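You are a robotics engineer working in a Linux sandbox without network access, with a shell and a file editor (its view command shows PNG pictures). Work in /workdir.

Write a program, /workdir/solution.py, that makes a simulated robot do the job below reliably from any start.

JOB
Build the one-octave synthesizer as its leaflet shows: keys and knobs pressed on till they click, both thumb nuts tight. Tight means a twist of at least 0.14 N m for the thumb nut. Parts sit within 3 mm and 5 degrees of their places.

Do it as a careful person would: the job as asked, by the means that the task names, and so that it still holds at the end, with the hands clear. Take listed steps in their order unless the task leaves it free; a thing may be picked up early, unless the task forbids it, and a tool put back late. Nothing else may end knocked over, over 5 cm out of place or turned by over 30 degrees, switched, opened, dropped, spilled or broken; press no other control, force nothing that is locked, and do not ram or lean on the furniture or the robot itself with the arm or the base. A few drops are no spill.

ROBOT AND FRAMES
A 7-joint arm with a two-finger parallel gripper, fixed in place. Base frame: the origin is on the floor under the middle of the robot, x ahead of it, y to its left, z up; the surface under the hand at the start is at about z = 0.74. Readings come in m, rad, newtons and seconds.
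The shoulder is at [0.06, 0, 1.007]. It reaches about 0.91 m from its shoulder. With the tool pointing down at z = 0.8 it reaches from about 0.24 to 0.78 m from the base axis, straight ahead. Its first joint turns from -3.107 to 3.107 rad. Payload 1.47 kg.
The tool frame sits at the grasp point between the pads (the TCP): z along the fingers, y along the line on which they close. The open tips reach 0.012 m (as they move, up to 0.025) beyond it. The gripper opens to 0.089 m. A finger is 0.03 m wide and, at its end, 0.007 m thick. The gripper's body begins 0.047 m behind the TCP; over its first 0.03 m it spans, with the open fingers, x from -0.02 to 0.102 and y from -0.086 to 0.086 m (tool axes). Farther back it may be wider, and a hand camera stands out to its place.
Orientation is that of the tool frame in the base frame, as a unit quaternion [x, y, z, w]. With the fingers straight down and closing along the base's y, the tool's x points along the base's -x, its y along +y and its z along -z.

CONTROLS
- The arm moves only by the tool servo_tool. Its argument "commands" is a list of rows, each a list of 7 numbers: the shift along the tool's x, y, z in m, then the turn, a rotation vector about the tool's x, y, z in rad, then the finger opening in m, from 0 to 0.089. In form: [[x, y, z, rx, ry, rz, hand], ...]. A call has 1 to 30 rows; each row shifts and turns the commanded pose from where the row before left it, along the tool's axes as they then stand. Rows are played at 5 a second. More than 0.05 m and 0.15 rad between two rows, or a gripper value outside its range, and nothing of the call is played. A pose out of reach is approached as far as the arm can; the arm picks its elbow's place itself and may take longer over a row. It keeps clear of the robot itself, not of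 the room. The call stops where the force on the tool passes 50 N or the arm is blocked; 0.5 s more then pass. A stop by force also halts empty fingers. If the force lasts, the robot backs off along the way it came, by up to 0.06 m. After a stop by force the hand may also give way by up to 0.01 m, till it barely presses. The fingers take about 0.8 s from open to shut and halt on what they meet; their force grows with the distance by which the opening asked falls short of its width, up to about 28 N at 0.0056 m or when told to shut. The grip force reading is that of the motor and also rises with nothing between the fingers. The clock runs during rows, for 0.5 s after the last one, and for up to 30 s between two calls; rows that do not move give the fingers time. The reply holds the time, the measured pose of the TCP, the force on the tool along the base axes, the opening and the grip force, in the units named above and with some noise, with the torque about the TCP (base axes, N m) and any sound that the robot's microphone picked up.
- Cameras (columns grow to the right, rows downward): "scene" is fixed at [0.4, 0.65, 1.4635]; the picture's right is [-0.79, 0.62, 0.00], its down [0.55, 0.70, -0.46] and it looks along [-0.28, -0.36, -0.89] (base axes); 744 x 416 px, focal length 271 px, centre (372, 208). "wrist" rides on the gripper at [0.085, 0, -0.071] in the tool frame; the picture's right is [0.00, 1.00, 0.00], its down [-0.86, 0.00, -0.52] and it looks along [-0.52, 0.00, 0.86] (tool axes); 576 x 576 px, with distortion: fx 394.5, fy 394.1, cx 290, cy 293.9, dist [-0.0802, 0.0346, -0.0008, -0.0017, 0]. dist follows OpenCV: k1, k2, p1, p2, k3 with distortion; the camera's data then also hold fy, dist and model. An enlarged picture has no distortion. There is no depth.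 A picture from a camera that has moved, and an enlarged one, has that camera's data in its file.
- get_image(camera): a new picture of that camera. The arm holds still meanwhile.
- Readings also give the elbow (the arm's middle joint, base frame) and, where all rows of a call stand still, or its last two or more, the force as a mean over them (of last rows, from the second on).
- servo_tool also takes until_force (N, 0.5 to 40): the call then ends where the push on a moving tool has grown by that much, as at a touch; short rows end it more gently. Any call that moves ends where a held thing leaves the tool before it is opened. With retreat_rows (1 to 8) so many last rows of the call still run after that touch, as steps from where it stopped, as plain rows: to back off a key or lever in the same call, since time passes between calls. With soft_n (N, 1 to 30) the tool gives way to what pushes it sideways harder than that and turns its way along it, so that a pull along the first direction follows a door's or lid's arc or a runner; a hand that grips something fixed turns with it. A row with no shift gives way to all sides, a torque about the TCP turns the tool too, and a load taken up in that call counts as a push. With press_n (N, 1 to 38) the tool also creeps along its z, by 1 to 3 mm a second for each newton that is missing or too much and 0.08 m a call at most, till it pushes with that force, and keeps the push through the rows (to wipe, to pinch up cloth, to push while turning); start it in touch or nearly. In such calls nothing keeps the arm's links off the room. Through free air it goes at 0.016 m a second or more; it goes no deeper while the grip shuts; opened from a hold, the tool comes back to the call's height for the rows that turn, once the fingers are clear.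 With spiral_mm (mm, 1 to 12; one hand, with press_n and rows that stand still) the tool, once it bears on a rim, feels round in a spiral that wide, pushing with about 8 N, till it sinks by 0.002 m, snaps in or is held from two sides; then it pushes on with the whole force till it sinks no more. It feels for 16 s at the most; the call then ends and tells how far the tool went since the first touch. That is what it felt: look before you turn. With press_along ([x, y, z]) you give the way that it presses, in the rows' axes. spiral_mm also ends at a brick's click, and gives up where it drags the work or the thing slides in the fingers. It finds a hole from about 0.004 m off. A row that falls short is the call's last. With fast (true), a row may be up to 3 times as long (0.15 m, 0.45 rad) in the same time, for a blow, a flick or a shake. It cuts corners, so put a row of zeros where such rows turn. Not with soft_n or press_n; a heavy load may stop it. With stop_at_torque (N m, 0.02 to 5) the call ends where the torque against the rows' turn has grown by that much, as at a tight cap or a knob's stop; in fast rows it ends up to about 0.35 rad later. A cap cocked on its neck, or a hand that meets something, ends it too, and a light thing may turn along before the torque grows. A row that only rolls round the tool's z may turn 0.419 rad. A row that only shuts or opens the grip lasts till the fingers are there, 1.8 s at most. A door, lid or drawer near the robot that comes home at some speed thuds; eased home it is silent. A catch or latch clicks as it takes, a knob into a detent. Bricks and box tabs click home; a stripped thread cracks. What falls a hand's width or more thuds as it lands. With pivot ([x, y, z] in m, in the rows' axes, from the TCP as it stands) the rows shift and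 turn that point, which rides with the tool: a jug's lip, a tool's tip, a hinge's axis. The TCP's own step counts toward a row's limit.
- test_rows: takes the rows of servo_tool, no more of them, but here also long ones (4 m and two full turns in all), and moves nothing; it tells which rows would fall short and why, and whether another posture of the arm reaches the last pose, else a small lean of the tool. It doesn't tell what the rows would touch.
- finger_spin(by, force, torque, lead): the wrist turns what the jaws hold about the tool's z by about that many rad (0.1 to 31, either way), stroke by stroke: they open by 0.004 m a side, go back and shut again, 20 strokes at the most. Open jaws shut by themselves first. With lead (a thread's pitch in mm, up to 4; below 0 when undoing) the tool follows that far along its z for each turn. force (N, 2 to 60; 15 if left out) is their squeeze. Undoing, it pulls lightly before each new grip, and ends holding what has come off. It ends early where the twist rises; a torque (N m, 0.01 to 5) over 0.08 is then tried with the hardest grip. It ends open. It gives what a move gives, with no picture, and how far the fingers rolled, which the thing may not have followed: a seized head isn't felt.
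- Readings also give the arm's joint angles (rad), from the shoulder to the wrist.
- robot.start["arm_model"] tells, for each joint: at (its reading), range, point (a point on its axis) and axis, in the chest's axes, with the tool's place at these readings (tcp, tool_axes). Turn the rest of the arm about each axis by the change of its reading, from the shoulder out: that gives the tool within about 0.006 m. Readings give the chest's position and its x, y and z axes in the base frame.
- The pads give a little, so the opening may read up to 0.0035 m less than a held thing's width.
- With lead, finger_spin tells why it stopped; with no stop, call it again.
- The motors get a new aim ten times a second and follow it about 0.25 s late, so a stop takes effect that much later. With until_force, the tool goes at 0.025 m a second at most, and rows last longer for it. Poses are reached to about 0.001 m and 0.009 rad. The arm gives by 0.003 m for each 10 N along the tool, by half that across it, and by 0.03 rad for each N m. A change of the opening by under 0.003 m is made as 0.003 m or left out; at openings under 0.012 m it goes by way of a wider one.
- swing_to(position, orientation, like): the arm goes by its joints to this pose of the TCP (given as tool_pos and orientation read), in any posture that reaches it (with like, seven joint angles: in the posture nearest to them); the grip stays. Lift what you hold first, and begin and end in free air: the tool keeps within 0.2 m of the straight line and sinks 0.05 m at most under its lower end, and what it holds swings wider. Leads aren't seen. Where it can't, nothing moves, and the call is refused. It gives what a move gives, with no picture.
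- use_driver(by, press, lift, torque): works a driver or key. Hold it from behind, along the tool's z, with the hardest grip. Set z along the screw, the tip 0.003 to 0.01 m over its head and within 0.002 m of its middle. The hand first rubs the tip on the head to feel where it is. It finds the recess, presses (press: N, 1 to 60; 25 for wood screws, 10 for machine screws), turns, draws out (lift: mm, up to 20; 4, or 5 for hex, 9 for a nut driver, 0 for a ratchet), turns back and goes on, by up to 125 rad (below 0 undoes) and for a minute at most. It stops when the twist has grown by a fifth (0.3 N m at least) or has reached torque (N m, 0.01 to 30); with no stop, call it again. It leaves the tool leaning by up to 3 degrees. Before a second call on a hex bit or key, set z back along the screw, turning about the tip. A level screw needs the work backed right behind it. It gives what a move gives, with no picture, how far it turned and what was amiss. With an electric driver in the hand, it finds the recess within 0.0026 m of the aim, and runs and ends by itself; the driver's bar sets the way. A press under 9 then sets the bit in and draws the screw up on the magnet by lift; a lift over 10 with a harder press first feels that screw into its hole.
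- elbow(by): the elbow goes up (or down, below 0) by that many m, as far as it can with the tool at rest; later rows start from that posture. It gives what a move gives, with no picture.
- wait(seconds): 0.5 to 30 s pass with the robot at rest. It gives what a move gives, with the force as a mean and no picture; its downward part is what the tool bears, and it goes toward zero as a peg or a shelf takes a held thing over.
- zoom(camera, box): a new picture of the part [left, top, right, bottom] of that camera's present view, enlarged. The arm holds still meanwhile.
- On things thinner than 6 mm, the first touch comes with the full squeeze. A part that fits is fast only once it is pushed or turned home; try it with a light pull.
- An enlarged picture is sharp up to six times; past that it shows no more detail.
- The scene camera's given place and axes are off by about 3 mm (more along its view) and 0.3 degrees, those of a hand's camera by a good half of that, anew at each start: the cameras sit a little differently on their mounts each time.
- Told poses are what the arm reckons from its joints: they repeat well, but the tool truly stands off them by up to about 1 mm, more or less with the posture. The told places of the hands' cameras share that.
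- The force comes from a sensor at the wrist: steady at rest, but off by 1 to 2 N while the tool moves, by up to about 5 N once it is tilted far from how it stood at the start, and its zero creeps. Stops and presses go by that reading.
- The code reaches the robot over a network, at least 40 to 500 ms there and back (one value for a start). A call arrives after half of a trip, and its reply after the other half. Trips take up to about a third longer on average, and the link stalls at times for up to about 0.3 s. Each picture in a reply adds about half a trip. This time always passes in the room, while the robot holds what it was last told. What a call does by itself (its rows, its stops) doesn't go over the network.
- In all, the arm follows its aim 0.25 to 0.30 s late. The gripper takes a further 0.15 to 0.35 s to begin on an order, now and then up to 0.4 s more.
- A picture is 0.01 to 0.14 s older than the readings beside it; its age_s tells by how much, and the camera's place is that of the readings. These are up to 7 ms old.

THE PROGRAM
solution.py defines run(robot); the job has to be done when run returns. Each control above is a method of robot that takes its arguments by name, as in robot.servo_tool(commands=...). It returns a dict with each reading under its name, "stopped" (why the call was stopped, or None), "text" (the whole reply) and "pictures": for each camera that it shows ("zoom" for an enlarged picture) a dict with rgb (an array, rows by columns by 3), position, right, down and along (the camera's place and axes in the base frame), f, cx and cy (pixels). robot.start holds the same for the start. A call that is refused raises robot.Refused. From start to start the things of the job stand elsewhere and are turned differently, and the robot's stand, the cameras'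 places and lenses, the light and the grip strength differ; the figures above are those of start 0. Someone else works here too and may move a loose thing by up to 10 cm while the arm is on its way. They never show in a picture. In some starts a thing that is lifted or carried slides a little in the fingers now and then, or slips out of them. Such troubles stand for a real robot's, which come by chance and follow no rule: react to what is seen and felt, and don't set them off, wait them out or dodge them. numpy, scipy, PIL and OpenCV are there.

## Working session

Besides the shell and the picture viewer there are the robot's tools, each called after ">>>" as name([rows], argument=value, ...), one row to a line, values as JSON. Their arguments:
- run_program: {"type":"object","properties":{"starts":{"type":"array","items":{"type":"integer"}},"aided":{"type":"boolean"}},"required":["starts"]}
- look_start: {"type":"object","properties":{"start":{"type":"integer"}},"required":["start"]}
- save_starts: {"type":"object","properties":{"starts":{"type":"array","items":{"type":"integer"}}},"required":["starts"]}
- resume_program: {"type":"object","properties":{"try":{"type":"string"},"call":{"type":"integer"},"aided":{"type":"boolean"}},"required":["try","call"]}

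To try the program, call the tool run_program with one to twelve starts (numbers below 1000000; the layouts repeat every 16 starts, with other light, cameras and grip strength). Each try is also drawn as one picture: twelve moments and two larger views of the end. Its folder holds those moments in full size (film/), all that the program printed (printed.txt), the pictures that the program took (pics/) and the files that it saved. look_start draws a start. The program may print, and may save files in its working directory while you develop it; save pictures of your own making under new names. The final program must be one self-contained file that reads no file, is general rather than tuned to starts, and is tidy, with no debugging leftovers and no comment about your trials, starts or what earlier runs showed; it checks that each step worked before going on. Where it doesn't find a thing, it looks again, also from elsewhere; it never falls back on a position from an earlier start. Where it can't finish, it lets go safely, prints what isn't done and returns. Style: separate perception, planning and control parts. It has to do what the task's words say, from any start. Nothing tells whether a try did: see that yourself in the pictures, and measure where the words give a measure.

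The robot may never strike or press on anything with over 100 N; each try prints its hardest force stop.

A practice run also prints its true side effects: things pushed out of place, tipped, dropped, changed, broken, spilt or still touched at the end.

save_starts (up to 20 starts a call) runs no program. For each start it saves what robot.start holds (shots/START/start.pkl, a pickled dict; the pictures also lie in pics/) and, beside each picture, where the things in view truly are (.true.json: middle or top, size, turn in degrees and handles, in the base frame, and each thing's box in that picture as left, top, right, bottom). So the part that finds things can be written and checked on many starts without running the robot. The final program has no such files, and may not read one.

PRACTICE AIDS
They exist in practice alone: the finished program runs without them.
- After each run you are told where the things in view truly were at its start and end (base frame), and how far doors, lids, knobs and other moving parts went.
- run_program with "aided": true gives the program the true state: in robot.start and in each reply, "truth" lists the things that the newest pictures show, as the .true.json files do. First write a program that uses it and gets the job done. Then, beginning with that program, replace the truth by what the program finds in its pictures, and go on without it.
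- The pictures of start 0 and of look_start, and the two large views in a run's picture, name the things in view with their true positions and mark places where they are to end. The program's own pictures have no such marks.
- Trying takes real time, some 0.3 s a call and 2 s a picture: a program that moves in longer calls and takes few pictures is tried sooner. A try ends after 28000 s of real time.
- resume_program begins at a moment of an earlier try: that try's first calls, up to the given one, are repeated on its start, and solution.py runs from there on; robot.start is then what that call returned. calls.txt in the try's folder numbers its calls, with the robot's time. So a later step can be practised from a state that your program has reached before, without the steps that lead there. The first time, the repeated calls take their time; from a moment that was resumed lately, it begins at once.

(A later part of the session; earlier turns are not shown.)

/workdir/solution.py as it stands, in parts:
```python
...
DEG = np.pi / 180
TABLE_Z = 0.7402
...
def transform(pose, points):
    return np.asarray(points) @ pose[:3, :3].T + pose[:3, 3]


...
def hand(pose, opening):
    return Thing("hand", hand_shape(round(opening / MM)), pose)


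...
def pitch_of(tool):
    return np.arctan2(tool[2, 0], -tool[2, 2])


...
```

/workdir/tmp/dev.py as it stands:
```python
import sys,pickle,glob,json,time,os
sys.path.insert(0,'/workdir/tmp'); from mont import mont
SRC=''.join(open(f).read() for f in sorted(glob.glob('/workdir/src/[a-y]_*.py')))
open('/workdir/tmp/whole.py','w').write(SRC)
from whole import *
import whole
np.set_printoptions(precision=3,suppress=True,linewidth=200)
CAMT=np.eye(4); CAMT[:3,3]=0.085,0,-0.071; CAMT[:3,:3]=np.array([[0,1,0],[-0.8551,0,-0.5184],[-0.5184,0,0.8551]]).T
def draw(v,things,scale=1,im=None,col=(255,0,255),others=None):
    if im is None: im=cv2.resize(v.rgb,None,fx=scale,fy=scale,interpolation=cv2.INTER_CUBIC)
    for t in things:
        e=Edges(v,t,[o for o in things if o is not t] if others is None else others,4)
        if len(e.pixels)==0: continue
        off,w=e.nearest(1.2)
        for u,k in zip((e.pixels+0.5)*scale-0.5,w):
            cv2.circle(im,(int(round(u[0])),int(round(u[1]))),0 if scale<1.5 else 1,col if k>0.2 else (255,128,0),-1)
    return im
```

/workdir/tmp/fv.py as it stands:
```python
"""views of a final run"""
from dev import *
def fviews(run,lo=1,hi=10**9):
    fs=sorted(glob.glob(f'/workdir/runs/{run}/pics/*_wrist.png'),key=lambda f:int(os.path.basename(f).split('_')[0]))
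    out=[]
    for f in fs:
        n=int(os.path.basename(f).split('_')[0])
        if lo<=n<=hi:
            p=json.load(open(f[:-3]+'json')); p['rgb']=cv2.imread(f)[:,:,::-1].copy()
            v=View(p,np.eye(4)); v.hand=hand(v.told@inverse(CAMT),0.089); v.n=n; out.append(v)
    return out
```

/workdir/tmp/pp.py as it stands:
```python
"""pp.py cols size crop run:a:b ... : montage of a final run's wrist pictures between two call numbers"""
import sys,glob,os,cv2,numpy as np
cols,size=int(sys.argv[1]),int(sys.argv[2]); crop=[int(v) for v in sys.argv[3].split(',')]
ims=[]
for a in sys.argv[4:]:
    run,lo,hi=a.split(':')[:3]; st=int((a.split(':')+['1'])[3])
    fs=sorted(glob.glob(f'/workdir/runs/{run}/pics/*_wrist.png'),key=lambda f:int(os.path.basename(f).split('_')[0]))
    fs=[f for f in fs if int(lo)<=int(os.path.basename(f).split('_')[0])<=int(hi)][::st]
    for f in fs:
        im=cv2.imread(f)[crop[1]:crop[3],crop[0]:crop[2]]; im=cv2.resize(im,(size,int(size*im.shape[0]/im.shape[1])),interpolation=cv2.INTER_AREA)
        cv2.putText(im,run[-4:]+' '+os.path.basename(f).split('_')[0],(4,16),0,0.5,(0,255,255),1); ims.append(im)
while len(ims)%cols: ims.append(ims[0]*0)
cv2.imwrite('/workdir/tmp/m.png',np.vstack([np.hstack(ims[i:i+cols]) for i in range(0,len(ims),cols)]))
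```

View /workdir/tmp/m.png

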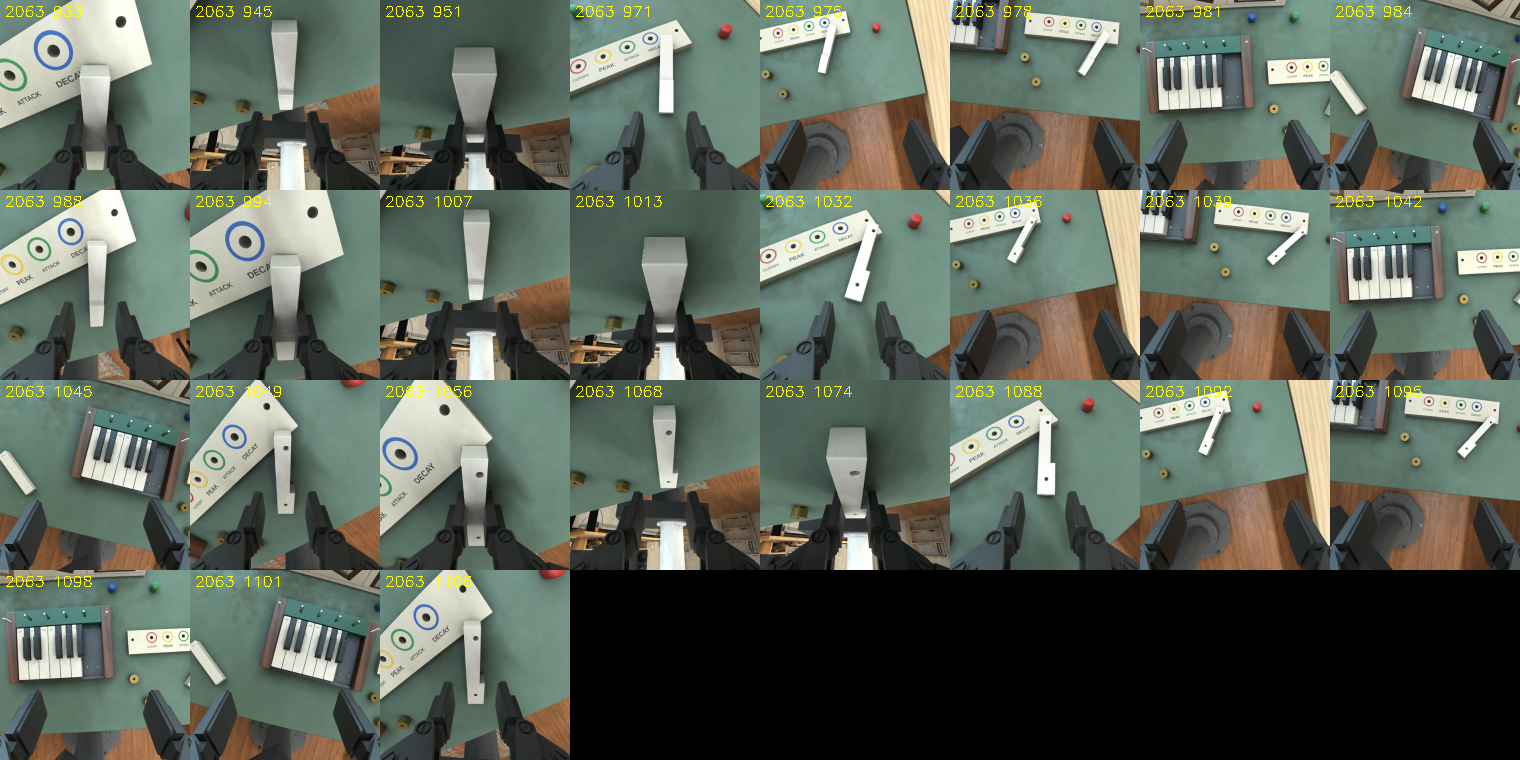

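```bash
cd /workdir && sed -n 1385,1470p solution.py; grep -n "def next_pick" -A52 solution.py; grep -n "def useful_grasp" -A30 solution.py
```

```text
def level_directions(thing):
    """The headings along which the hand can lie with its pads flat on the thing."""
    if turns_unseen(thing):
        return np.arange(12) * 30 * DEG
    flattest = thing.pose[:3, np.argmin(np.abs(thing.pose[2, :3]) - [0, 0.1, 0])]
    return heading(flattest) + np.arange(4) * 90 * DEG


def fitting_grasps(thing):
    """The grasps with which an upright part can go straight on to the case."""
    fitting = FITTINGS[thing.kind]
    place = thing.pose @ shift(*np.array(fitting.pinch) * MM)
    return [grasp for yaw in fitting.yaws for grasp in pinch(thing, place @ hand_down(yaw * DEG), cost=0)]


def next_rests(thing):
    """The axes of a part that may point up after its next quarter turn on the way to upright."""
    x, y, z = np.eye(3)
    if thing.kind in WHITE_ORDER:  # too long to be held by its ends, it goes by way of standing on its head
        return [z if abs(thing.pose[2, 1]) > 0.9 else y]
    if thing.pose[2, 2] > -0.9:
        return [z]
    return [x, -x, y, -y] if thing.kind in ROUND else [x, -x]


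def righting_grasps(thing):
    """The grasps with which a quarter turn about the pads' line brings a part nearer to upright."""
    # A round part is taken more squarely, and tips the last bit by itself.
    ways = ((1, -12), (1, -17)) if thing.kind in ROUND else ((1, -25), (1, -30), (-1, 60), (-1, 55))
    grasps = []
    for up, (side, pitch) in product(next_rests(thing), ways):
        level = unit(thing.pose[:3, :3] @ up * (1, 1, 0))
        hold = hand_down(heading(side * level), pitch * DEG)
        # A long part is held some way from the end on which it stands, or is going to stand.
        height, depth = (max(0.0, 0.5 * np.ptp(thing.corners @ axis) - 0.035) for axis in (UP, level))
        height += 0.002 + FINGER_HALF_WIDTH * abs(hold[2, 0])
        depth += (thing.corners @ level).min() - 0.001 + FINGER_HALF_WIDTH * abs(hold[:3, 0] @ level)
        tips = thing.centre + level * (depth - thing.centre @ level)
        grasps += pinch(thing, shift(*tips[:2], TABLE_Z + height) @ hold, cost=1 + (side < 0) * 0.3, up=up)
    return grasps


def overturning_grasps(thing):
    """The grasps near one end of a panel that lies face down, by which it is stood on its other end."""
    grasps = []
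    for end, pitch in product((1, -1), (0, -15 * DEG)):
        along = end * thing.pose[:3, 0]
        hold = hand_down(heading(along), pitch)
        tips = shift(*(thing.centre + 0.08 * along)[:2], TABLE_Z + 0.002 + FINGER_HALF_WIDTH * abs(hold[2, 0]))
        grasps += pinch(thing, tips @ hold, cost=1 + abs(pitch), up=np.array([end, 0.0, 0.0]))
    return grasps


def panel_grasps(thing):
    """The grasps with the pads flat on a panel that leans, lies on the case or stands on a long edge.

    Held by its faces, it is set down on a slant, so that it tips on to its underside.
    """
    grasps = []
    by_edges = product([0], (-0.004, -0.001, 0.002), [0], [0])
    by_faces = product((90, -90), (0.012, 0.017), (0, 15, -15, 30, -30), (0, 25, -25))
    for roll, height, lean, pitch in (*by_edges, *by_faces):
        side = turn(x=roll * DEG)
        frame = thing.pose @ shift(*thing.shape.centre) @ side @ shift(z=height)
        if 0.45 < frame[2, 2] <= (frame @ turn(x=lean * DEG))[2, 2]:
            for offset, yaw in product(np.arange(-6, 7) * 0.01, (0, np.pi)):
                tips = frame @ shift(offset) @ turn(x=lean * DEG) @ hand_down(yaw, pitch * DEG)
                cost = 10 * abs(offset) + 60 * height - abs(roll) / 200 + abs(lean) / 25 + abs(pitch) / 50
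                grasps += pinch(thing, tips, cost=cost, up=unit(UP + 0.84 * side[:3, 2]), skew=(lean * DEG, 0, 0))
    return grasps


def moving_grasps(thing):
    """The grasps with which a part can be carried to another spot on the table, lying about as it does."""
    level, grasps = thing.levelled(), []
    for yaw in level_directions(level):
        along = turn(z=yaw)[:3, 0]
        half = np.ptp(level.corners @ along) / 2
        spare = np.clip(half - FINGER_HALF_WIDTH, 0, 0.06)
        utmost = 0.008 if thing.kind in ROUND else min(half + FINGER_HALF_WIDTH - 0.009, 0.06)
        offsets = np.linspace(-utmost, utmost, 13 if spare else 5)
        ways = [(offset, 0, depth) for offset in offsets for depth in (0.002, 0.005, 0.008, 0.0115, 0.015, 0.02)]
        if spare > 0.01 and thing.grounded and thing.kind != "panel":
            ways += product((0, spare, -spare), (15, -15, 30, -30, 42, -42), [0.002])
        for (offset, skew, depth), pitch in product(ways, (0, 15, -15, 30, 40, 50, 58)):
            hold = hand_down(yaw + skew * DEG, pitch * DEG)
1607:    def next_pick(self, world, kind):
1608-        """The part to take next, and how, in order to get one of this kind fitted."""
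1609-        for thing in world.loose:
1610-            if not thing.grounded:
1611-                grasp = self.moving_grasp(thing, world.obstacles(without=thing))
1612-                if world.doubts(thing) in ((2, 4) if grasp else range(4)):
1613-                    grasp = self.sliding_touch(thing, world) or grasp
1614-                if grasp:
1615-                    return thing, grasp
1616-        parts = [thing for thing in world.loose if thing.kind == kind and thing.grounded]
1617-        parts.sort(key=lambda thing: (not thing.upright, np.linalg.norm(thing.centre - world.case.centre)))
1618-        fresh = [thing for thing in parts if world.doubts(thing) < 2]
1619-        choices = (self.useful_grasp, fresh), (self.moving_grasp, fresh + parts), (self.useful_grasp, parts)
1620-        for choose, things in choices:
1621-            for thing in things:
1622-                if grasp := choose(thing, world.obstacles(without=thing)):
1623-                    return thing, grasp
1624-        for thing in parts:
1625-            if grasp := self.moving_grasp(thing, world.fixtures):
1626-                fingers = hand(grasp.pose(thing), grasp.opening)
1627-                for other in world.loose:
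1628-                    if other is not thing and clearance([fingers], [other]) < 0.004:
1629-                        if aside := self.moving_grasp(other, world.obstacles(without=other)):
1630-                            self.crowded += [thing.centre, other.centre]
1631-                            return other, aside
1632-        for thing in parts:  # up against the leaflet, the margin that its shape has is done without
1633-            others = [other.at(other.pose @ shift(y=0.01)) if other is world.leaflet else other
1634-                      for other in world.obstacles(without=thing)]
1635-            if grasp := self.sliding_touch(thing, world) or self.moving_grasp(thing, others):
1636-                return thing, grasp
1637-        return None, None
1638-
1639-    def set_down(self, world, held, up, tool_now):
1640-        """A pose of the tool that lays the held part, with its axis `up` upward, where it is easy to take again."""
1641-        obstacles, reach = world.obstacles(), self.kinematics
1642-        rest = held.at(upending(up))
1643-        size = np.linalg.norm(held.shape.high - held.shape.low) / 2
1644-        spots = [reach.polar(radius, bearing, 0.01) for radius in np.arange(0.32, 0.65, 0.03)
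1645-                 for bearing in np.arange(-2.2, 2.2, 0.03 / radius)]
1646-        spots = [spot for spot in spots if world.table.margin(spot) > size + 0.03]
1647-
1648-        def cost(spot):
1649-            room = min(thing.distance([spot]) for thing in obstacles)
1650-            detour = np.linalg.norm(spot - tool_now[:3, 3]) + 0.5 * np.linalg.norm(spot - world.case.centre)
1651-            crowding = sum(np.linalg.norm(place - spot) < size + 0.05 for place in self.crowded)
1652-            return detour + 8 * max(0.0, min(size, 0.06) + 0.025 - room) + 0.3 * crowding
1653-
1654-        opening, second_best = min(np.ptp(held.corners[:, 1]) + 0.012, 0.089), (None, None)
1655-        for spot in sorted(spots, key=cost)[:120:2]:
1656-            tools = [self._gentlest(lying(rest, *spot[:2], yaw).pose @ inverse(held.pose), held, opening)
1657-                     for yaw in np.arange(0, 360, 20) * DEG]
1658-            for tool in sorted(tools, key=lambda tool: self._awkwardness(tool) + 0.2 * gap(tool, tool_now)[1]):
1659-                goal = tipped_flat(held.at(tool @ held.pose))
1570:    def useful_grasp(self, thing, obstacles, room=0.003):
1571-        """A grasp for fitting an upright part, or for righting one that isn't."""
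1572-        if thing.upright:
1573-            grasps = fitting_grasps(thing)
1574-        elif thing.kind == "panel" and thing.pose[2, 2] < -0.97:
1575-            grasps = overturning_grasps(thing)
1576-        else:
1577-            grasps = (thing.kind == "panel" and panel_grasps(thing)) or righting_grasps(thing)
1578-        return self._first_feasible(thing, grasps, obstacles, room)
1579-
1580-    def moving_grasp(self, thing, obstacles):
1581-        choices = [panel_grasps(thing)] * (thing.kind == "panel") + [moving_grasps(thing)]
1582-        found = (self._first_feasible(thing, grasps, obstacles, room) for grasps in choices for room in (0.003, 0.001))
1583-        return next(filter(None, found), None)
1584-
1585-    def sliding_touch(self, thing, world):
1586-        """For a part that is hemmed in: a touch on its top, and the way in which it is drawn into the open."""
1587-        obstacles, points = world.obstacles(without=thing), thing.points
1588-        relief, underside = Relief(obstacles), points[:, 2].min()
1589-        around = 0.015 * np.array([turn(z=yaw)[:3, :1].T for yaw in np.arange(8) * 45 * DEG])
1590-
1591-        def cost(way):
1592-            path, surroundings, ground = ((relief.height(points + offset) - underside) / 0.005
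1593-                                          for offset in (np.linspace([way / 4], [way], 4), way + around, way))
1594-            return (6 * np.clip(path, 0.5, 1).mean() + np.clip(surroundings, 0, 1).mean()
1595-                    + 0.2 * np.clip(-ground, 0, 4).mean() + 3 * np.linalg.norm(way))
1596-
1597-        ways = [length * turn(z=yaw)[:3, 0] for length in (0.03, 0.05) for yaw in np.arange(24) * 15 * DEG]
1598-        ways = [way for way in ways if world.table.margin(thing.centre + way) > 0.04]
1599-        grasps = sorted(touches(thing), key=lambda grasp: grasp.cost + self._awkwardness(grasp.pose(thing)))
1600-        for way, grasp in product(sorted(ways, key=cost)[:8], grasps):
```

```bash
cd /workdir/tmp && cat > t81.py <<'E'
from fv import *
vs={v.n:v for v in fviews('060_start2063',930,1090)}
for n in (933,945,951,971,994,1007,1013,1032,1068,1074,1088):
    t=vs[n].hand.pose
    print(n,'pitch',round(pitch_of(t)/DEG),'tips',(transform(t,(0,0,0.025))-(0,0,TABLE_Z)).round(3))
E
python3 t81.py; cmp ../solution.py ../bak/solution_059.py && echo restored
```

```text
933 pitch 0 tips [0.579 0.124 0.008]
945 pitch -30 tips [0.509 0.105 0.057]
951 pitch -30 tips [0.496 0.101 0.01 ]
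971 pitch 50 tips [0.509 0.102 0.054]
994 pitch -1 tips [0.579 0.126 0.007]
1007 pitch -30 tips [0.509 0.104 0.056]
1013 pitch -30 tips [0.496 0.101 0.01 ]
1032 pitch 50 tips [0.508 0.102 0.054]
1068 pitch -30 tips [0.51  0.104 0.057]
1074 pitch -30 tips [0.493 0.097 0.01 ]
1088 pitch 50 tips [0.508 0.103 0.054]
restored
```

>>> run_program(starts=[2072,2073,2074,2075,2076,2077,2078,2079,2080,2081,2082,2083])

```text
start 2072: the program ran to its end; ended at 2358 s after 1211 calls; force stops 0; side effects: none; picture: runs/061_start2072/film.png
truly, at the start (base frame, m): knob panel middle [0.554, 0.006, 0.746], turned -94.0 degrees; black piano key middle [0.433, -0.053, 0.746], turned -54.0 degrees; black piano key middle [0.349, 0.185, 0.746], turned 4.0 degrees; black piano key middle [0.411, -0.146, 0.746], turned 79.0 degrees; black piano key middle [0.311, -0.036, 0.746], turned -146.0 degrees; black piano key middle [0.42, 0.11, 0.746], turned -85.0 degrees; white cf piano key middle [0.571, 0.463, 0.749], turned -59.0 degrees; white dga piano key middle [0.461, 0.646, 0.749], turned 87.0 degrees; white eb piano key middle [0.39, 0.565, 0.749], turned 49.0 degrees; white cf piano key middle [0.507, 0.697, 0.749], turned 86.0 degrees; white dga piano key middle [0.424, 0.428, 0.749], turned -75.0 degrees; white dga piano key middle [0.608, 0.625, 0.749], turned 91.0 degrees; white eb piano key middle [0.625, 0.54, 0.749], turned -99.0 degrees; white end piano key middle [0.331, 0.424, 0.749], turned 8.0 degrees; thumb nut middle [0.426, 0.491, 0.747], turned -81.0 degrees; thumb nut middle [0.505, -0.173, 0.747], turned -55.0 degrees
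truly, at the end (base frame, m): knob panel middle [0.56, 0.26, 0.781], turned -89.0 degrees; black piano key middle [0.515, 0.259, 0.77], turned -89.0 degrees; black piano key middle [0.515, 0.306, 0.77], turned -90.0 degrees; black piano key middle [0.515, 0.236, 0.77], turned -89.0 degrees; black piano key middle [0.515, 0.212, 0.77], turned -90.0 degrees; black piano key middle [0.515, 0.33, 0.77], turned -89.0 degrees; white cf piano key middle [0.493, 0.341, 0.765], turned -90.0 degrees; white dga piano key middle [0.494, 0.224, 0.765], turned -90.0 degrees; white eb piano key middle [0.493, 0.294, 0.765], turned -90.0 degrees; white cf piano key middle [0.493, 0.271, 0.765], turned -89.0 degrees; white dga piano key middle [0.493, 0.318, 0.765], turned -90.0 degrees; white dga piano key middle [0.493, 0.247, 0.765], turned -90.0 degrees; white eb piano key middle [0.494, 0.2, 0.765], turned -90.0 degrees; white end piano key middle [0.494, 0.177, 0.765], turned -89.0 degrees; thumb nut middle [0.565, 0.366, 0.794], turned -176.0 degrees; thumb nut middle [0.566, 0.153, 0.794], turned -60.0 degrees
black key 3: the black key slipped out of the fingers
black key 4: the black key isn't where it was seen
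white key 3 (E): the EB key slipped out of the fingers
white key 8 (C): the END key slipped out of the fingers
panel: the panel slipped out of the fingers
red knob: the red knob slipped out of the fingers
The synthesizer is built.

start 2073: the program ran to its end; ended at 2109 s after 1037 calls; force stops 0; side effects: none; picture: runs/061_start2073/film.png
truly, at the start (base frame, m): knob panel middle [0.638, 0.093, 0.746], turned -44.0 degrees; black piano key middle [0.422, 0.079, 0.746], turned -129.0 degrees; black piano key middle [0.532, -0.013, 0.746], turned -88.0 degrees; black piano key middle [0.808, 0.266, 0.746], turned 93.0 degrees; black piano key middle [0.736, 0.197, 0.746], turned -55.0 degrees; black piano key middle [0.613, -0.075, 0.746], turned 59.0 degrees; white cf piano key middle [0.284, 0.474, 0.749], turned -43.0 degrees; white dga piano key middle [0.284, 0.182, 0.749], turned -130.0 degrees; white eb piano key middle [0.199, 0.305, 0.749], turned 75.0 degrees; white cf piano key middle [0.146, 0.443, 0.749], turned -39.0 degrees; white dga piano key middle [0.24, 0.615, 0.749], turned 112.0 degrees; white dga piano key middle [0.338, 0.44, 0.749], turned 127.0 degrees; white eb piano key middle [0.278, 0.542, 0.749], turned -46.0 degrees; white end piano key middle [0.095, 0.518, 0.749], turned -5.0 degrees; thumb nut middle [0.322, 0.241, 0.747], turned -95.0 degrees; thumb nut middle [0.408, 0.032, 0.747], turned -28.0 degrees
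truly, at the end (base frame, m): knob panel middle [0.461, 0.334, 0.781], turned -45.0 degrees; black piano key middle [0.379, 0.351, 0.77], turned -45.0 degrees; black piano key middle [0.396, 0.335, 0.77], turned -45.0 degrees; black piano key middle [0.462, 0.268, 0.77], turned -46.0 degrees; black piano key middle [0.446, 0.285, 0.77], turned -45.0 degrees; black piano key middle [0.429, 0.301, 0.77], turned -46.0 degrees; white cf piano key middle [0.356, 0.344, 0.765], turned -45.0 degrees; white dga piano key middle [0.422, 0.278, 0.765], turned -45.0 degrees; white eb piano key middle [0.389, 0.311, 0.765], turned -45.0 degrees; white cf piano key middle [0.405, 0.294, 0.765], turned -45.0 degrees; white dga piano key middle [0.438, 0.261, 0.765], turned -45.0 degrees; white dga piano key middle [0.372, 0.328, 0.765], turned -45.0 degrees; white eb piano key middle [0.455, 0.244, 0.765], turned -45.0 degrees; white end piano key middle [0.472, 0.228, 0.765], turned -45.0 degrees; thumb nut middle [0.39, 0.413, 0.794], turned -114.0 degrees; thumb nut middle [0.54, 0.262, 0.794], turned -18.0 degrees
The synthesizer is built.

start 2074: the program ran to its end; ended at 1944 s after 1095 calls; force stops 0; side effects: none; picture: runs/061_start2074/film.png
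truly, at the start (base frame, m): knob panel middle [0.659, 0.104, 0.746], turned 68.0 degrees; black piano key middle [0.471, 0.432, 0.746], turned 83.0 degrees; black piano key middle [0.691, -0.032, 0.746], turned 138.0 degrees; black piano key middle [0.791, -0.017, 0.746], turned 158.0 degrees; black piano key middle [0.736, -0.113, 0.746], turned 134.0 degrees; black piano key middle [0.555, -0.09, 0.746], turned 63.0 degrees; white cf piano key middle [0.357, 0.419, 0.749], turned -42.0 degrees; white dga piano key middle [0.253, 0.415, 0.749], turned -36.0 degrees; white eb piano key middle [0.242, 0.273, 0.749], turned 63.0 degrees; white cf piano key middle [0.287, 0.661, 0.749], turned -45.0 degrees; white dga piano key middle [0.406, 0.649, 0.749], turned -27.0 degrees; white dga piano key middle [0.227, 0.545, 0.749], turned 3.0 degrees; white eb piano key middle [0.142, 0.458, 0.749], turned -10.0 degrees; white end piano key middle [0.404, 0.524, 0.749], turned -135.0 degrees; thumb nut middle [0.337, 0.19, 0.747], turned -58.0 degrees; thumb nut middle [0.5, 0.006, 0.747], turned -88.0 degrees
truly, at the end (base frame, m): knob panel middle [0.496, 0.297, 0.781], turned -45.0 degrees; black piano key middle [0.497, 0.232, 0.77], turned -45.0 degrees; black piano key middle [0.431, 0.299, 0.77], turned -45.0 degrees; black piano key middle [0.464, 0.266, 0.77], turned -45.0 degrees; black piano key middle [0.481, 0.249, 0.77], turned -45.0 degrees; black piano key middle [0.414, 0.315, 0.77], turned -45.0 degrees; white cf piano key middle [0.391, 0.308, 0.765], turned -45.0 degrees; white dga piano key middle [0.407, 0.292, 0.765], turned -45.0 degrees; white eb piano key middle [0.424, 0.275, 0.765], turned -45.0 degrees; white cf piano key middle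 [0.44, 0.259, 0.765], turned -45.0 degrees; white dga piano key middle [0.474, 0.225, 0.765], turned -45.0 degrees; white dga piano key middle [0.457, 0.242, 0.765], turned -45.0 degrees; white eb piano key middle [0.49, 0.209, 0.765], turned -45.0 degrees; white end piano key middle [0.507, 0.192, 0.765], turned -45.0 degrees; thumb nut middle [0.425, 0.377, 0.794], turned -74.0 degrees; thumb nut middle [0.575, 0.226, 0.794], turned -76.0 degrees
white key 1 (C): the white key 1 (C) doesn't go on
The synthesizer is built.

start 2075: the program ran to its end; ended at 1729 s after 1043 calls; force stops 0; side effects: none; picture: runs/061_start2075/film.png
truly, at the start (base frame, m): knob panel middle [0.634, 0.075, 0.746], turned 131.0 degrees; black piano key middle [0.407, 0.104, 0.746], turned 159.0 degrees; black piano key middle [0.508, 0.111, 0.746], turned -126.0 degrees; black piano key middle [0.605, 0.21, 0.746], turned 75.0 degrees; black piano key middle [0.821, 0.125, 0.746], turned 105.0 degrees; black piano key middle [0.692, 0.13, 0.746], turned -142.0 degrees; white cf piano key middle [0.307, 0.483, 0.749], turned -41.0 degrees; white dga piano key middle [0.19, 0.439, 0.749], turned -47.0 degrees; white eb piano key middle [0.289, 0.221, 0.749], turned -163.0 degrees; white cf piano key middle [0.111, 0.476, 0.749], turned 105.0 degrees; white dga piano key middle [0.219, 0.643, 0.749], turned 90.0 degrees; white dga piano key middle [0.351, 0.452, 0.749], turned -37.0 degrees; white eb piano key middle [0.287, 0.564, 0.749], turned 164.0 degrees; white end piano key middle [0.193, 0.381, 0.749], turned -45.0 degrees; thumb nut middle [0.105, 0.359, 0.747], turned 75.0 degrees; thumb nut middle [0.279, 0.393, 0.747], turned 120.0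 degrees
truly, at the end (base frame, m): knob panel middle [0.459, 0.331, 0.781], turned -46.0 degrees; black piano key middle [0.378, 0.35, 0.77], turned -46.0 degrees; black piano key middle [0.395, 0.333, 0.77], turned -46.0 degrees; black piano key middle [0.444, 0.283, 0.77], turned -46.0 degrees; black piano key middle [0.46, 0.266, 0.77], turned -45.0 degrees; black piano key middle [0.427, 0.3, 0.77], turned -46.0 degrees; white cf piano key middle [0.354, 0.343, 0.765], turned -46.0 degrees; white dga piano key middle [0.42, 0.276, 0.765], turned -45.0 degrees; white eb piano key middle [0.387, 0.31, 0.765], turned -46.0 degrees; white cf piano key middle [0.404, 0.293, 0.765], turned -46.0 degrees; white dga piano key middle [0.436, 0.259, 0.765], turned -46.0 degrees; white dga piano key middle [0.371, 0.327, 0.765], turned -46.0 degrees; white eb piano key middle [0.453, 0.242, 0.765], turned -46.0 degrees; white end piano key middle [0.469, 0.226, 0.765], turned -46.0 degrees; thumb nut middle [0.538, 0.259, 0.794], turned -3.0 degrees; thumb nut middle [0.389, 0.411, 0.794], turned 72.0 degrees
The synthesizer is built.

start 2076: the program ran to its end; ended at 1874 s after 991 calls; force stops 0; side effects: none; picture: runs/061_start2076/film.png
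truly, at the start (base frame, m): knob panel middle [0.489, -0.28, 0.746], turned -99.0 degrees; black piano key middle [0.3, -0.135, 0.754], turned -89.0 degrees; black piano key middle [0.313, -0.054, 0.746], turned 136.0 degrees; black piano key middle [0.364, -0.352, 0.746], turned -96.0 degrees; black piano key middle [0.688, -0.303, 0.746], turned -78.0 degrees; black piano key middle [0.312, -0.455, 0.746], turned -168.0 degrees; white cf piano key middle [0.376, 0.335, 0.749], turned -177.0 degrees; white dga piano key middle [0.306, 0.108, 0.749], turned 20.0 degrees; white eb piano key middle [0.356, 0.227, 0.749], turned -111.0 degrees; white cf piano key middle [0.499, 0.317, 0.749], turned -55.0 degrees; white dga piano key middle [0.47, 0.413, 0.749], turned -118.0 degrees; white dga piano key middle [0.497, 0.192, 0.749], turned -79.0 degrees; white eb piano key middle [0.683, 0.351, 0.749], turned 0.0 degrees; white end piano key middle [0.273, 0.344, 0.749], turned 2.0 degrees; thumb nut middle [0.355, -0.27, 0.747], turned 164.0 degrees; thumb nut middle [0.59, -0.14, 0.747], turned -14.0 degrees
truly, at the end (base frame, m): knob panel middle [0.51, 0.009, 0.781], turned -90.0 degrees; black piano key middle [0.466, 0.08, 0.77], turned -90.0 degrees; black piano key middle [0.466, -0.014, 0.77], turned -91.0 degrees; black piano key middle [0.466, 0.057, 0.77], turned -91.0 degrees; black piano key middle [0.466, -0.037, 0.77], turned -90.0 degrees; black piano key middle [0.466, 0.01, 0.77], turned -91.0 degrees; white cf piano key middle [0.444, 0.022, 0.765], turned -90.0 degrees; white dga piano key middle [0.444, 0.069, 0.765], turned -90.0 degrees; white eb piano key middle [0.444, 0.045, 0.765], turned -90.0 degrees; white cf piano key middle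 [0.444, 0.092, 0.765], turned -90.0 degrees; white dga piano key middle [0.444, -0.025, 0.765], turned -90.0 degrees; white dga piano key middle [0.444, -0.002, 0.765], turned -90.0 degrees; white eb piano key middle [0.444, -0.049, 0.765], turned -90.0 degrees; white end piano key middle [0.444, -0.072, 0.765], turned -91.0 degrees; thumb nut middle [0.516, -0.097, 0.794], turned 159.0 degrees; thumb nut middle [0.517, 0.116, 0.794], turned -16.0 degrees
white key 1 (C): the CF key isn't where it was seen
The synthesizer is built.

start 2077: the program ran to its end; ended at 1817 s after 1019 calls; force stops 0; side effects: none; picture: runs/061_start2077/film.png
truly, at the start (base frame, m): knob panel middle [0.772, 0.148, 0.746], turned -145.0 degrees; black piano key middle [0.552, 0.259, 0.746], turned -35.0 degrees; black piano key middle [0.375, 0.207, 0.746], turned -61.0 degrees; black piano key middle [0.655, 0.328, 0.746], turned 55.0 degrees; black piano key middle [0.257, 0.32, 0.746], turned -60.0 degrees; black piano key middle [0.63, 0.225, 0.746], turned 173.0 degrees; white cf piano key middle [0.045, 0.496, 0.749], turned 47.0 degrees; white dga piano key middle [0.127, 0.537, 0.749], turned -45.0 degrees; white eb piano key middle [0.103, 0.659, 0.749], turned 143.0 degrees; white cf piano key middle [0.107, 0.575, 0.749], turned -44.0 degrees; white dga piano key middle [0.2, 0.676, 0.749], turned -38.0 degrees; white dga piano key middle [0.343, 0.585, 0.749], turned 132.0 degrees; white eb piano key middle [0.268, 0.676, 0.749], turned -46.0 degrees; white end piano key middle [0.212, 0.546, 0.749], turned -39.0 degrees; thumb nut middle [0.182, 0.409, 0.747], turned 23.0 degrees; thumb nut middle [0.539, 0.326, 0.747], turned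 111.0 degrees
truly, at the end (base frame, m): knob panel middle [0.425, 0.438, 0.781], turned -45.0 degrees; black piano key middle [0.393, 0.407, 0.77], turned -45.0 degrees; black piano key middle [0.36, 0.44, 0.77], turned -45.0 degrees; black piano key middle [0.426, 0.373, 0.77], turned -45.0 degrees; black piano key middle [0.344, 0.457, 0.77], turned -45.0 degrees; black piano key middle [0.41, 0.39, 0.77], turned -46.0 degrees; white cf piano key middle [0.37, 0.4, 0.765], turned -45.0 degrees; white dga piano key middle [0.386, 0.383, 0.765], turned -45.0 degrees; white eb piano key middle [0.419, 0.35, 0.765], turned -46.0 degrees; white cf piano key middle [0.32, 0.45, 0.765], turned -45.0 degrees; white dga piano key middle [0.403, 0.366, 0.765], turned -45.0 degrees; white dga piano key middle [0.337, 0.433, 0.765], turned -45.0 degrees; white eb piano key middle [0.353, 0.417, 0.765], turned -45.0 degrees; white end piano key middle [0.436, 0.333, 0.765], turned -45.0 degrees; thumb nut middle [0.504, 0.367, 0.794], turned -24.0 degrees; thumb nut middle [0.354, 0.518, 0.794], turned 124.0 degrees
The synthesizer is built.

start 2078: the program ran to its end; ended at 1747 s after 1030 calls; force stops 0; side effects: none; picture: runs/061_start2078/film.png
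truly, at the start (base frame, m): knob panel middle [0.46, -0.365, 0.746], turned -90.0 degrees; black piano key middle [0.302, -0.245, 0.746], turned 152.0 degrees; black piano key middle [0.376, -0.377, 0.746], turned -127.0 degrees; black piano key middle [0.301, -0.434, 0.746], turned 6.0 degrees; black piano key middle [0.59, -0.396, 0.746], turned -104.0 degrees; black piano key middle [0.452, -0.525, 0.746], turned -52.0 degrees; white cf piano key middle [0.523, 0.104, 0.749], turned 13.0 degrees; white dga piano key middle [0.429, 0.126, 0.749], turned -29.0 degrees; white eb piano key middle [0.32, -0.081, 0.749], turned 24.0 degrees; white cf piano key middle [0.335, 0.247, 0.749], turned -90.0 degrees; white dga piano key middle [0.435, 0.314, 0.749], turned -111.0 degrees; white dga piano key middle [0.6, 0.031, 0.749], turned 3.0 degrees; white eb piano key middle [0.502, 0.222, 0.749], turned -103.0 degrees; white end piano key middle [0.314, 0.159, 0.749], turned 151.0 degrees; thumb nut middle [0.532, -0.281, 0.747], turned -65.0 degrees; thumb nut middle [0.604, -0.093, 0.747], turned -131.0 degrees
truly, at the end (base frame, m): knob panel middle [0.51, -0.09, 0.781], turned -90.0 degrees; black piano key middle [0.465, -0.114, 0.77], turned -90.0 degrees; black piano key middle [0.465, -0.02, 0.77], turned -90.0 degrees; black piano key middle [0.465, -0.09, 0.77], turned -90.0 degrees; black piano key middle [0.465, -0.043, 0.77], turned -89.0 degrees; black piano key middle [0.465, -0.137, 0.77], turned -90.0 degrees; white cf piano key middle [0.443, -0.008, 0.765], turned -90.0 degrees; white dga piano key middle [0.444, -0.102, 0.765], turned -89.0 degrees; white eb piano key middle [0.443, -0.055, 0.765], turned -90.0 degrees; white cf piano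 key middle [0.443, -0.078, 0.765], turned -90.0 degrees; white dga piano key middle [0.444, -0.125, 0.765], turned -90.0 degrees; white dga piano key middle [0.443, -0.031, 0.765], turned -90.0 degrees; white eb piano key middle [0.444, -0.149, 0.765], turned -90.0 degrees; white end piano key middle [0.444, -0.172, 0.765], turned -89.0 degrees; thumb nut middle [0.516, -0.196, 0.794], turned -77.0 degrees; thumb nut middle [0.516, 0.017, 0.794], turned -171.0 degrees
black key 5: there is no free way
The synthesizer is built.

start 2079: the program ran to its end; ended at 4434 s after 2504 calls; force stops 0; side effects: oct black2 on the floor; picture: runs/061_start2079/film.png
truly, at the start (base frame, m): knob panel middle [0.583, 0.208, 0.746], turned -45.0 degrees; black piano key middle [0.586, 0.306, 0.746], turned 38.0 degrees; black piano key middle [0.532, 0.128, 0.746], turned 37.0 degrees; black piano key middle [0.472, 0.089, 0.746], turned 26.0 degrees; black piano key middle [0.785, 0.122, 0.746], turned -105.0 degrees; black piano key middle [0.597, 0.026, 0.746], turned 29.0 degrees; white cf piano key middle [0.041, 0.612, 0.749], turned 130.0 degrees; white dga piano key middle [0.148, 0.739, 0.749], turned 142.0 degrees; white eb piano key middle [0.195, 0.383, 0.749], turned 15.0 degrees; white cf piano key middle [0.079, 0.577, 0.749], turned -38.0 degrees; white dga piano key middle [0.291, 0.529, 0.749], turned 121.0 degrees; white dga piano key middle [0.371, 0.601, 0.749], turned -146.0 degrees; white eb piano key middle [0.249, 0.67, 0.749], turned -75.0 degrees; white end piano key middle [0.141, 0.506, 0.749], turned 6.0 degrees; thumb nut middle [0.428, 0.16, 0.747], turned -87.0 degrees; thumb nut middle [0.445, 0.224, 0.747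], turned 94.0 degrees
truly, at the end (base frame, m): knob panel middle [0.583, 0.208, 0.746], turned -45.0 degrees; black piano key middle [0.41, 0.391, 0.77], turned -45.0 degrees; black piano key middle [0.343, 0.457, 0.77], turned -45.0 degrees; black piano key middle [0.393, 0.407, 0.77], turned -45.0 degrees; black piano key middle [0.36, 0.441, 0.77], turned -45.0 degrees; white cf piano key middle [0.041, 0.612, 0.749], turned 130.0 degrees; white dga piano key middle [0.148, 0.739, 0.749], turned 142.0 degrees; white eb piano key middle [0.195, 0.383, 0.749], turned 15.0 degrees; white cf piano key middle [0.079, 0.577, 0.749], turned -38.0 degrees; white dga piano key middle [0.291, 0.529, 0.749], turned 121.0 degrees; white dga piano key middle [0.371, 0.601, 0.749], turned -146.0 degrees; white eb piano key middle [0.249, 0.67, 0.749], turned -75.0 degrees; white end piano key middle [0.141, 0.506, 0.749], turned 6.0 degrees; thumb nut middle [0.428, 0.16, 0.747], turned -87.0 degrees; thumb nut middle [0.445, 0.224, 0.747], turned 94.0 degrees; red knob middle [0.694, 0.059, 0.749], turned 54.0 degrees
black key 2: the black key slipped out of the fingers
black key 2: the black key was hemmed in
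black key 5: the black key was hemmed in
black key 5: no black key can be taken
black key 5: the fingers didn't get the black key
black key 5: the black key was hemmed in
black key 5: the black key was hemmed in
black key 5: no black key can be taken
black key 5: the black key was hemmed in
black key 5: the black key was hemmed in
black key 5: the black key was hemmed in
black key 5: the black key was hemmed in
black key 5: the black key was hemmed in
black key 5: the black key was hemmed in
black key 5: the black key isn't where it was seen
black key 5: the black key was hemmed in
black key 5: no black key can be taken
black key 5: the black key was hemmed in
black key 5: the black key isn't where it was seen
black key 5: no black key can be taken
black key 5: no black key can be taken
black key 5: the black key was hemmed in
black key 5: no black key can be taken
black key 5: no black key can be taken
black key 5: the black key isn't where it was seen
black key 5: no black key can be taken
black key 5: no black key is in sight
black key 5: the black key was hemmed in
Gave up: the black key 5 can't be fitted
Not done: black key 5, white key 1 (C), white key 2 (D), white key 3 (E), white key 4 (F), white key 5 (G), white key 6 (A), white key 7 (B), white key 8 (C), panel, left thumb nut, right thumb nut, red knob, yellow knob, green knob, blue knob

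start 2080: the program ran to its end; ended at 1749 s after 1044 calls; force stops 0; side effects: none; picture: runs/061_start2080/film.png
truly, at the start (base frame, m): knob panel middle [0.607, 0.066, 0.746], turned -45.0 degrees; black piano key middle [0.47, 0.176, 0.746], turned 155.0 degrees; black piano key middle [0.521, 0.247, 0.746], turned -167.0 degrees; black piano key middle [0.554, 0.316, 0.746], turned -115.0 degrees; black piano key middle [0.768, 0.143, 0.746], turned 33.0 degrees; black piano key middle [0.348, 0.176, 0.746], turned -66.0 degrees; white cf piano key middle [0.062, 0.656, 0.749], turned -86.0 degrees; white dga piano key middle [0.071, 0.537, 0.749], turned 149.0 degrees; white eb piano key middle [0.188, 0.439, 0.749], turned -56.0 degrees; white cf piano key middle [-0.038, 0.544, 0.749], turned -50.0 degrees; white dga piano key middle [0.169, 0.725, 0.749], turned 49.0 degrees; white dga piano key middle [0.333, 0.592, 0.749], turned -160.0 degrees; white eb piano key middle [0.249, 0.668, 0.749], turned -51.0 degrees; white end piano key middle [0.111, 0.474, 0.749], turned -65.0 degrees; thumb nut middle [0.205, 0.294, 0.747], turned -45.0 degrees; thumb nut middle [0.182, 0.538, 0.747], turned -133.0 degrees
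truly, at the end (base frame, m): knob panel middle [0.39, 0.404, 0.781], turned -45.0 degrees; black piano key middle [0.375, 0.355, 0.77], turned -45.0 degrees; black piano key middle [0.358, 0.372, 0.77], turned -45.0 degrees; black piano key middle [0.325, 0.405, 0.77], turned -45.0 degrees; black piano key middle [0.391, 0.339, 0.77], turned -45.0 degrees; black piano key middle [0.308, 0.422, 0.77], turned -45.0 degrees; white cf piano key middle [0.285, 0.415, 0.765], turned -45.0 degrees; white dga piano key middle [0.351, 0.348, 0.765], turned -45.0 degrees; white eb piano key middle [0.318, 0.381, 0.765], turned -45.0 degrees; white cf piano key middle [0.335, 0.365, 0.765], turned -45.0 degrees; white dga piano key middle [0.368, 0.332, 0.765], turned -45.0 degrees; white dga piano key middle [0.301, 0.398, 0.765], turned -45.0 degrees; white eb piano key middle [0.384, 0.315, 0.765], turned -45.0 degrees; white end piano key middle [0.401, 0.298, 0.765], turned -45.0 degrees; thumb nut middle [0.319, 0.483, 0.794], turned -87.0 degrees; thumb nut middle [0.469, 0.332, 0.794], turned 146.0 degrees
black key 4: the black key isn't where it was seen
The synthesizer is built.

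start 2081: the program ran to its end; ended at 1846 s after 1050 calls; force stops 0; side effects: none; picture: runs/061_start2081/film.png
truly, at the start (base frame, m): knob panel middle [0.735, -0.035, 0.746], turned 115.0 degrees; black piano key middle [0.636, -0.094, 0.746], turned 57.0 degrees; black piano key middle [0.563, -0.035, 0.746], turned -45.0 degrees; black piano key middle [0.604, 0.315, 0.746], turned 77.0 degrees; black piano key middle [0.372, 0.141, 0.746], turned -29.0 degrees; black piano key middle [0.508, 0.038, 0.746], turned 117.0 degrees; white cf piano key middle [0.48, 0.557, 0.749], turned -40.0 degrees; white dga piano key middle [0.202, 0.401, 0.749], turned -44.0 degrees; white eb piano key middle [0.257, 0.226, 0.749], turned -131.0 degrees; white cf piano key middle [0.118, 0.423, 0.749], turned 95.0 degrees; white dga piano key middle [0.323, 0.544, 0.749], turned -25.0 degrees; white dga piano key middle [0.308, 0.341, 0.749], turned -42.0 degrees; white eb piano key middle [0.19, 0.593, 0.749], turned -40.0 degrees; white end piano key middle [0.261, 0.391, 0.749], turned -52.0 degrees; thumb nut middle [0.668, 0.261, 0.747], turned -157.0 degrees; thumb nut middle [0.545, 0.379, 0.747], turned 178.0 degrees
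truly, at the end (base frame, m): knob panel middle [0.496, 0.297, 0.781], turned -45.0 degrees; black piano key middle [0.481, 0.249, 0.77], turned -45.0 degrees; black piano key middle [0.464, 0.266, 0.77], turned -45.0 degrees; black piano key middle [0.497, 0.232, 0.77], turned -45.0 degrees; black piano key middle [0.414, 0.316, 0.77], turned -45.0 degrees; black piano key middle [0.431, 0.299, 0.77], turned -45.0 degrees; white cf piano key middle [0.391, 0.309, 0.765], turned -45.0 degrees; white dga piano key middle [0.457, 0.242, 0.765], turned -45.0 degrees; white eb piano key middle [0.424, 0.275, 0.765], turned -45.0 degrees; white cf piano key middle [0.44, 0.259, 0.765], turned -45.0 degrees; white dga piano key middle [0.473, 0.225, 0.765], turned -45.0 degrees; white dga piano key middle [0.407, 0.292, 0.765], turned -45.0 degrees; white eb piano key middle [0.49, 0.209, 0.765], turned -45.0 degrees; white end piano key middle [0.507, 0.192, 0.765], turned -45.0 degrees; thumb nut middle [0.575, 0.226, 0.794], turned -143.0 degrees; thumb nut middle [0.425, 0.377, 0.794], turned -168.0 degrees
The synthesizer is built.

start 2082: the program ran to its end; ended at 409 s after 234 calls; force stops 0; side effects: oct black1 on the floor; picture: runs/061_start2082/film.png
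truly, at the start (base frame, m): knob panel middle [0.654, 0.128, 0.746], turned -48.0 degrees; black piano key middle [0.838, -0.001, 0.746], turned -48.0 degrees; black piano key middle [0.435, 0.163, 0.746], turned -50.0 degrees; black piano key middle [0.87, 0.218, 0.746], turned 36.0 degrees; black piano key middle [0.608, 0.001, 0.746], turned 65.0 degrees; black piano key middle [0.512, 0.04, 0.746], turned 22.0 degrees; white cf piano key middle [0.397, 0.542, 0.749], turned -23.0 degrees; white dga piano key middle [0.256, 0.505, 0.749], turned -47.0 degrees; white eb piano key middle [0.265, 0.366, 0.749], turned -46.0 degrees; white cf piano key middle [0.08, 0.492, 0.749], turned -77.0 degrees; white dga piano key middle [0.271, 0.587, 0.749], turned -41.0 degrees; white dga piano key middle [0.561, 0.399, 0.749], turned -126.0 degrees; white eb piano key middle [0.254, 0.671, 0.749], turned -45.0 degrees; white end piano key middle [0.257, 0.437, 0.749], turned -39.0 degrees; thumb nut middle [0.373, 0.25, 0.747], turned 139.0 degrees; thumb nut middle [0.276, 0.285, 0.747], turned -86.0 degrees
truly, at the end (base frame, m): knob panel middle [0.654, 0.128, 0.746], turned -48.0 degrees; black piano key middle [0.838, -0.001, 0.746], turned -48.0 degrees; black piano key middle [0.87, 0.218, 0.746], turned 36.0 degrees; black piano key middle [0.608, 0.001, 0.746], turned 65.0 degrees; black piano key middle [0.512, 0.04, 0.746], turned 22.0 degrees; white cf piano key middle [0.397, 0.542, 0.749], turned -23.0 degrees; white dga piano key middle [0.256, 0.505, 0.749], turned -47.0 degrees; white eb piano key middle [0.265, 0.366, 0.749], turned -46.0 degrees; white cf piano key middle [0.08, 0.492, 0.749], turned -77.0 degrees; white dga piano key middle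 [0.271, 0.587, 0.749], turned -41.0 degrees; white dga piano key middle [0.561, 0.399, 0.749], turned -126.0 degrees; white eb piano key middle [0.254, 0.671, 0.749], turned -45.0 degrees; white end piano key middle [0.257, 0.437, 0.749], turned -39.0 degrees; thumb nut middle [0.373, 0.25, 0.747], turned 139.0 degrees; thumb nut middle [0.276, 0.285, 0.747], turned -86.0 degrees; red knob middle [0.764, 0.149, 0.749], turned 139.0 degrees
black key 1: the black key slipped out of the fingers
Gave up: the black key isn't to be found
Not done: black key 1, black key 2, black key 3, black key 4, black key 5, white key 1 (C), white key 2 (D), white key 3 (E), white key 4 (F), white key 5 (G), white key 6 (A), white key 7 (B), white key 8 (C), panel, left thumb nut, right thumb nut, red knob, yellow knob, green knob, blue knob

start 2083: the program ran to its end; ended at 3954 s after 1949 calls; force stops 0; side effects: none; picture: runs/061_start2083/film.png
truly, at the start (base frame, m): knob panel middle [0.58, 0.166, 0.746], turned -49.0 degrees; black piano key middle [0.262, 0.3, 0.746], turned 31.0 degrees; black piano key middle [0.569, 0.037, 0.746], turned 114.0 degrees; black piano key middle [0.809, 0.278, 0.746], turned -123.0 degrees; black piano key middle [0.703, 0.194, 0.746], turned -131.0 degrees; black piano key middle [0.708, 0.027, 0.746], turned -43.0 degrees; white cf piano key middle [0.336, 0.591, 0.749], turned -46.0 degrees; white dga piano key middle [0.135, 0.569, 0.749], turned -109.0 degrees; white eb piano key middle [0.221, 0.705, 0.749], turned -45.0 degrees; white cf piano key middle [0.055, 0.494, 0.749], turned -132.0 degrees; white dga piano key middle [0.292, 0.713, 0.749], turned -39.0 degrees; white dga piano key middle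 [0.373, 0.542, 0.749], turned -48.0 degrees; white eb piano key middle [0.301, 0.638, 0.749], turned -39.0 degrees; white end piano key middle [0.166, 0.427, 0.749], turned 153.0 degrees; thumb nut middle [0.407, 0.177, 0.747], turned -36.0 degrees; thumb nut middle [0.338, 0.223, 0.747], turned 161.0 degrees
truly, at the end (base frame, m): knob panel middle [0.46, 0.403, 0.781], turned -45.0 degrees; black piano key middle [0.379, 0.421, 0.77], turned -45.0 degrees; black piano key middle [0.395, 0.405, 0.77], turned -46.0 degrees; black piano key middle [0.428, 0.371, 0.77], turned -46.0 degrees; black piano key middle [0.461, 0.337, 0.77], turned -46.0 degrees; black piano key middle [0.445, 0.354, 0.77], turned -46.0 degrees; white cf piano key middle [0.355, 0.415, 0.765], turned -45.0 degrees; white dga piano key middle [0.372, 0.398, 0.765], turned -46.0 degrees; white eb piano key middle [0.454, 0.314, 0.765], turned -45.0 degrees; white cf piano key middle [0.404, 0.364, 0.765], turned -46.0 degrees; white dga piano key middle [0.421, 0.347, 0.765], turned -46.0 degrees; white dga piano key middle [0.437, 0.331, 0.765], turned -46.0 degrees; white eb piano key middle [0.388, 0.381, 0.765], turned -46.0 degrees; white end piano key middle [0.47, 0.297, 0.765], turned -45.0 degrees; thumb nut middle [0.539, 0.33, 0.794], turned -49.0 degrees; thumb nut middle [0.39, 0.483, 0.794], turned 143.0 degrees
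black key 2: the black key slipped out of the fingers
black key 2: the black key slipped out of the fingers
black key 5: no black key can be taken
black key 5: no black key can be taken
black key 5: the fingers didn't get the black key
black key 5: the black key was hemmed in
black key 5: the fingers didn't get the black key
black key 5: no black key can be taken
black key 5: no black key can be taken
black key 5: no black key can be taken
black key 5: the black key was hemmed in
black key 5: the black key isn't where it was seen
black key 5: no black key can be taken
white key 2 (D): the DGA key slipped out of the fingers
white key 5 (G): there is no free way
white key 5 (G): there is no free way
white key 6 (A): there is no free way
green knob: the green knob isn't where it was seen
green knob: the green knob isn't where it was seen
The synthesizer is built.
```

```bash
cd /workdir; python3 tmp/pp.py 8 190 0,0,576,576 061_start2082:60:190; sed -n 66,135p runs/061_start2082/calls.txt | awk '{printf "%s:%s:%s ", $1,$2,substr($4,1,5)}'; ls -la --time-style=full-iso runs/061_*/calls.txt | awk '{print $7,$9}'
```

```text
66:93.3:swing 67:94.4:wait 68:94.6:get_i 69:119.8:servo 70:122.3:swing 71:123.5:wait 72:123.6:get_i 73:126.6:servo 74:128.5:servo 75:129.8:servo 76:130.8:servo 77:131.9:wait 78:132.1:get_i 79:133.3:servo 80:136.5:servo 81:139.7:swing 82:152.0:servo 83:153.7:wait 84:155.7:servo 85:159.2:swing 86:160.3:wait 87:160.5:get_i 88:161.9:swing 89:163.1:wait 90:163.3:get_i 91:165.8:swing 92:166.9:wait 93:167.1:get_i 94:168.6:swing 95:169.8:wait 96:169.9:get_i 97:180.4:swing 98:181.5:wait 99:181.7:get_i 100:183.2:swing 101:184.4:wait 102:184.6:get_i 103:186.2:swing 104:187.3:wait 105:187.5:get_i 106:188.8:swing 107:190.0:wait 108:190.2:get_i 109:191.5:swing 110:192.7:wait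 111:192.8:get_i 112:194.2:swing 113:195.3:wait 114:195.5:get_i 115:197.4:swing 116:198.5:wait 117:198.7:get_i 118:200.7:swing 119:201.9:wait 120:202.1:get_i 121:203.4:swing 122:204.5:wait 123:204.7:get_i 124:205.9:swing 125:207.1:wait 126:207.2:get_i 127:208.7:swing 128:209.8:wait 129:210.0:get_i 130:211.4:swing 131:212.6:wait 132:212.7:get_i 133:214.7:swing 134:216.6:servo 135:217.8:wait 00:00:00.000000000 runs/061_start2072/calls.txt
00:00:00.000000000 runs/061_start2073/calls.txt
00:00:00.000000000 runs/061_start2074/calls.txt
00:00:00.000000000 runs/061_start2075/calls.txt
00:00:00.000000000 runs/061_start2076/calls.txt
00:00:00.000000000 runs/061_start2077/calls.txt
00:00:00.000000000 runs/061_start2078/calls.txt
00:00:00.000000000 runs/061_start2079/calls.txt
00:00:00.000000000 runs/061_start2080/calls.txt
00:00:00.000000000 runs/061_start2081/calls.txt
00:00:00.000000000 runs/061_start2082/calls.txt
00:00:00.000000000 runs/061_start2083/calls.txt
```

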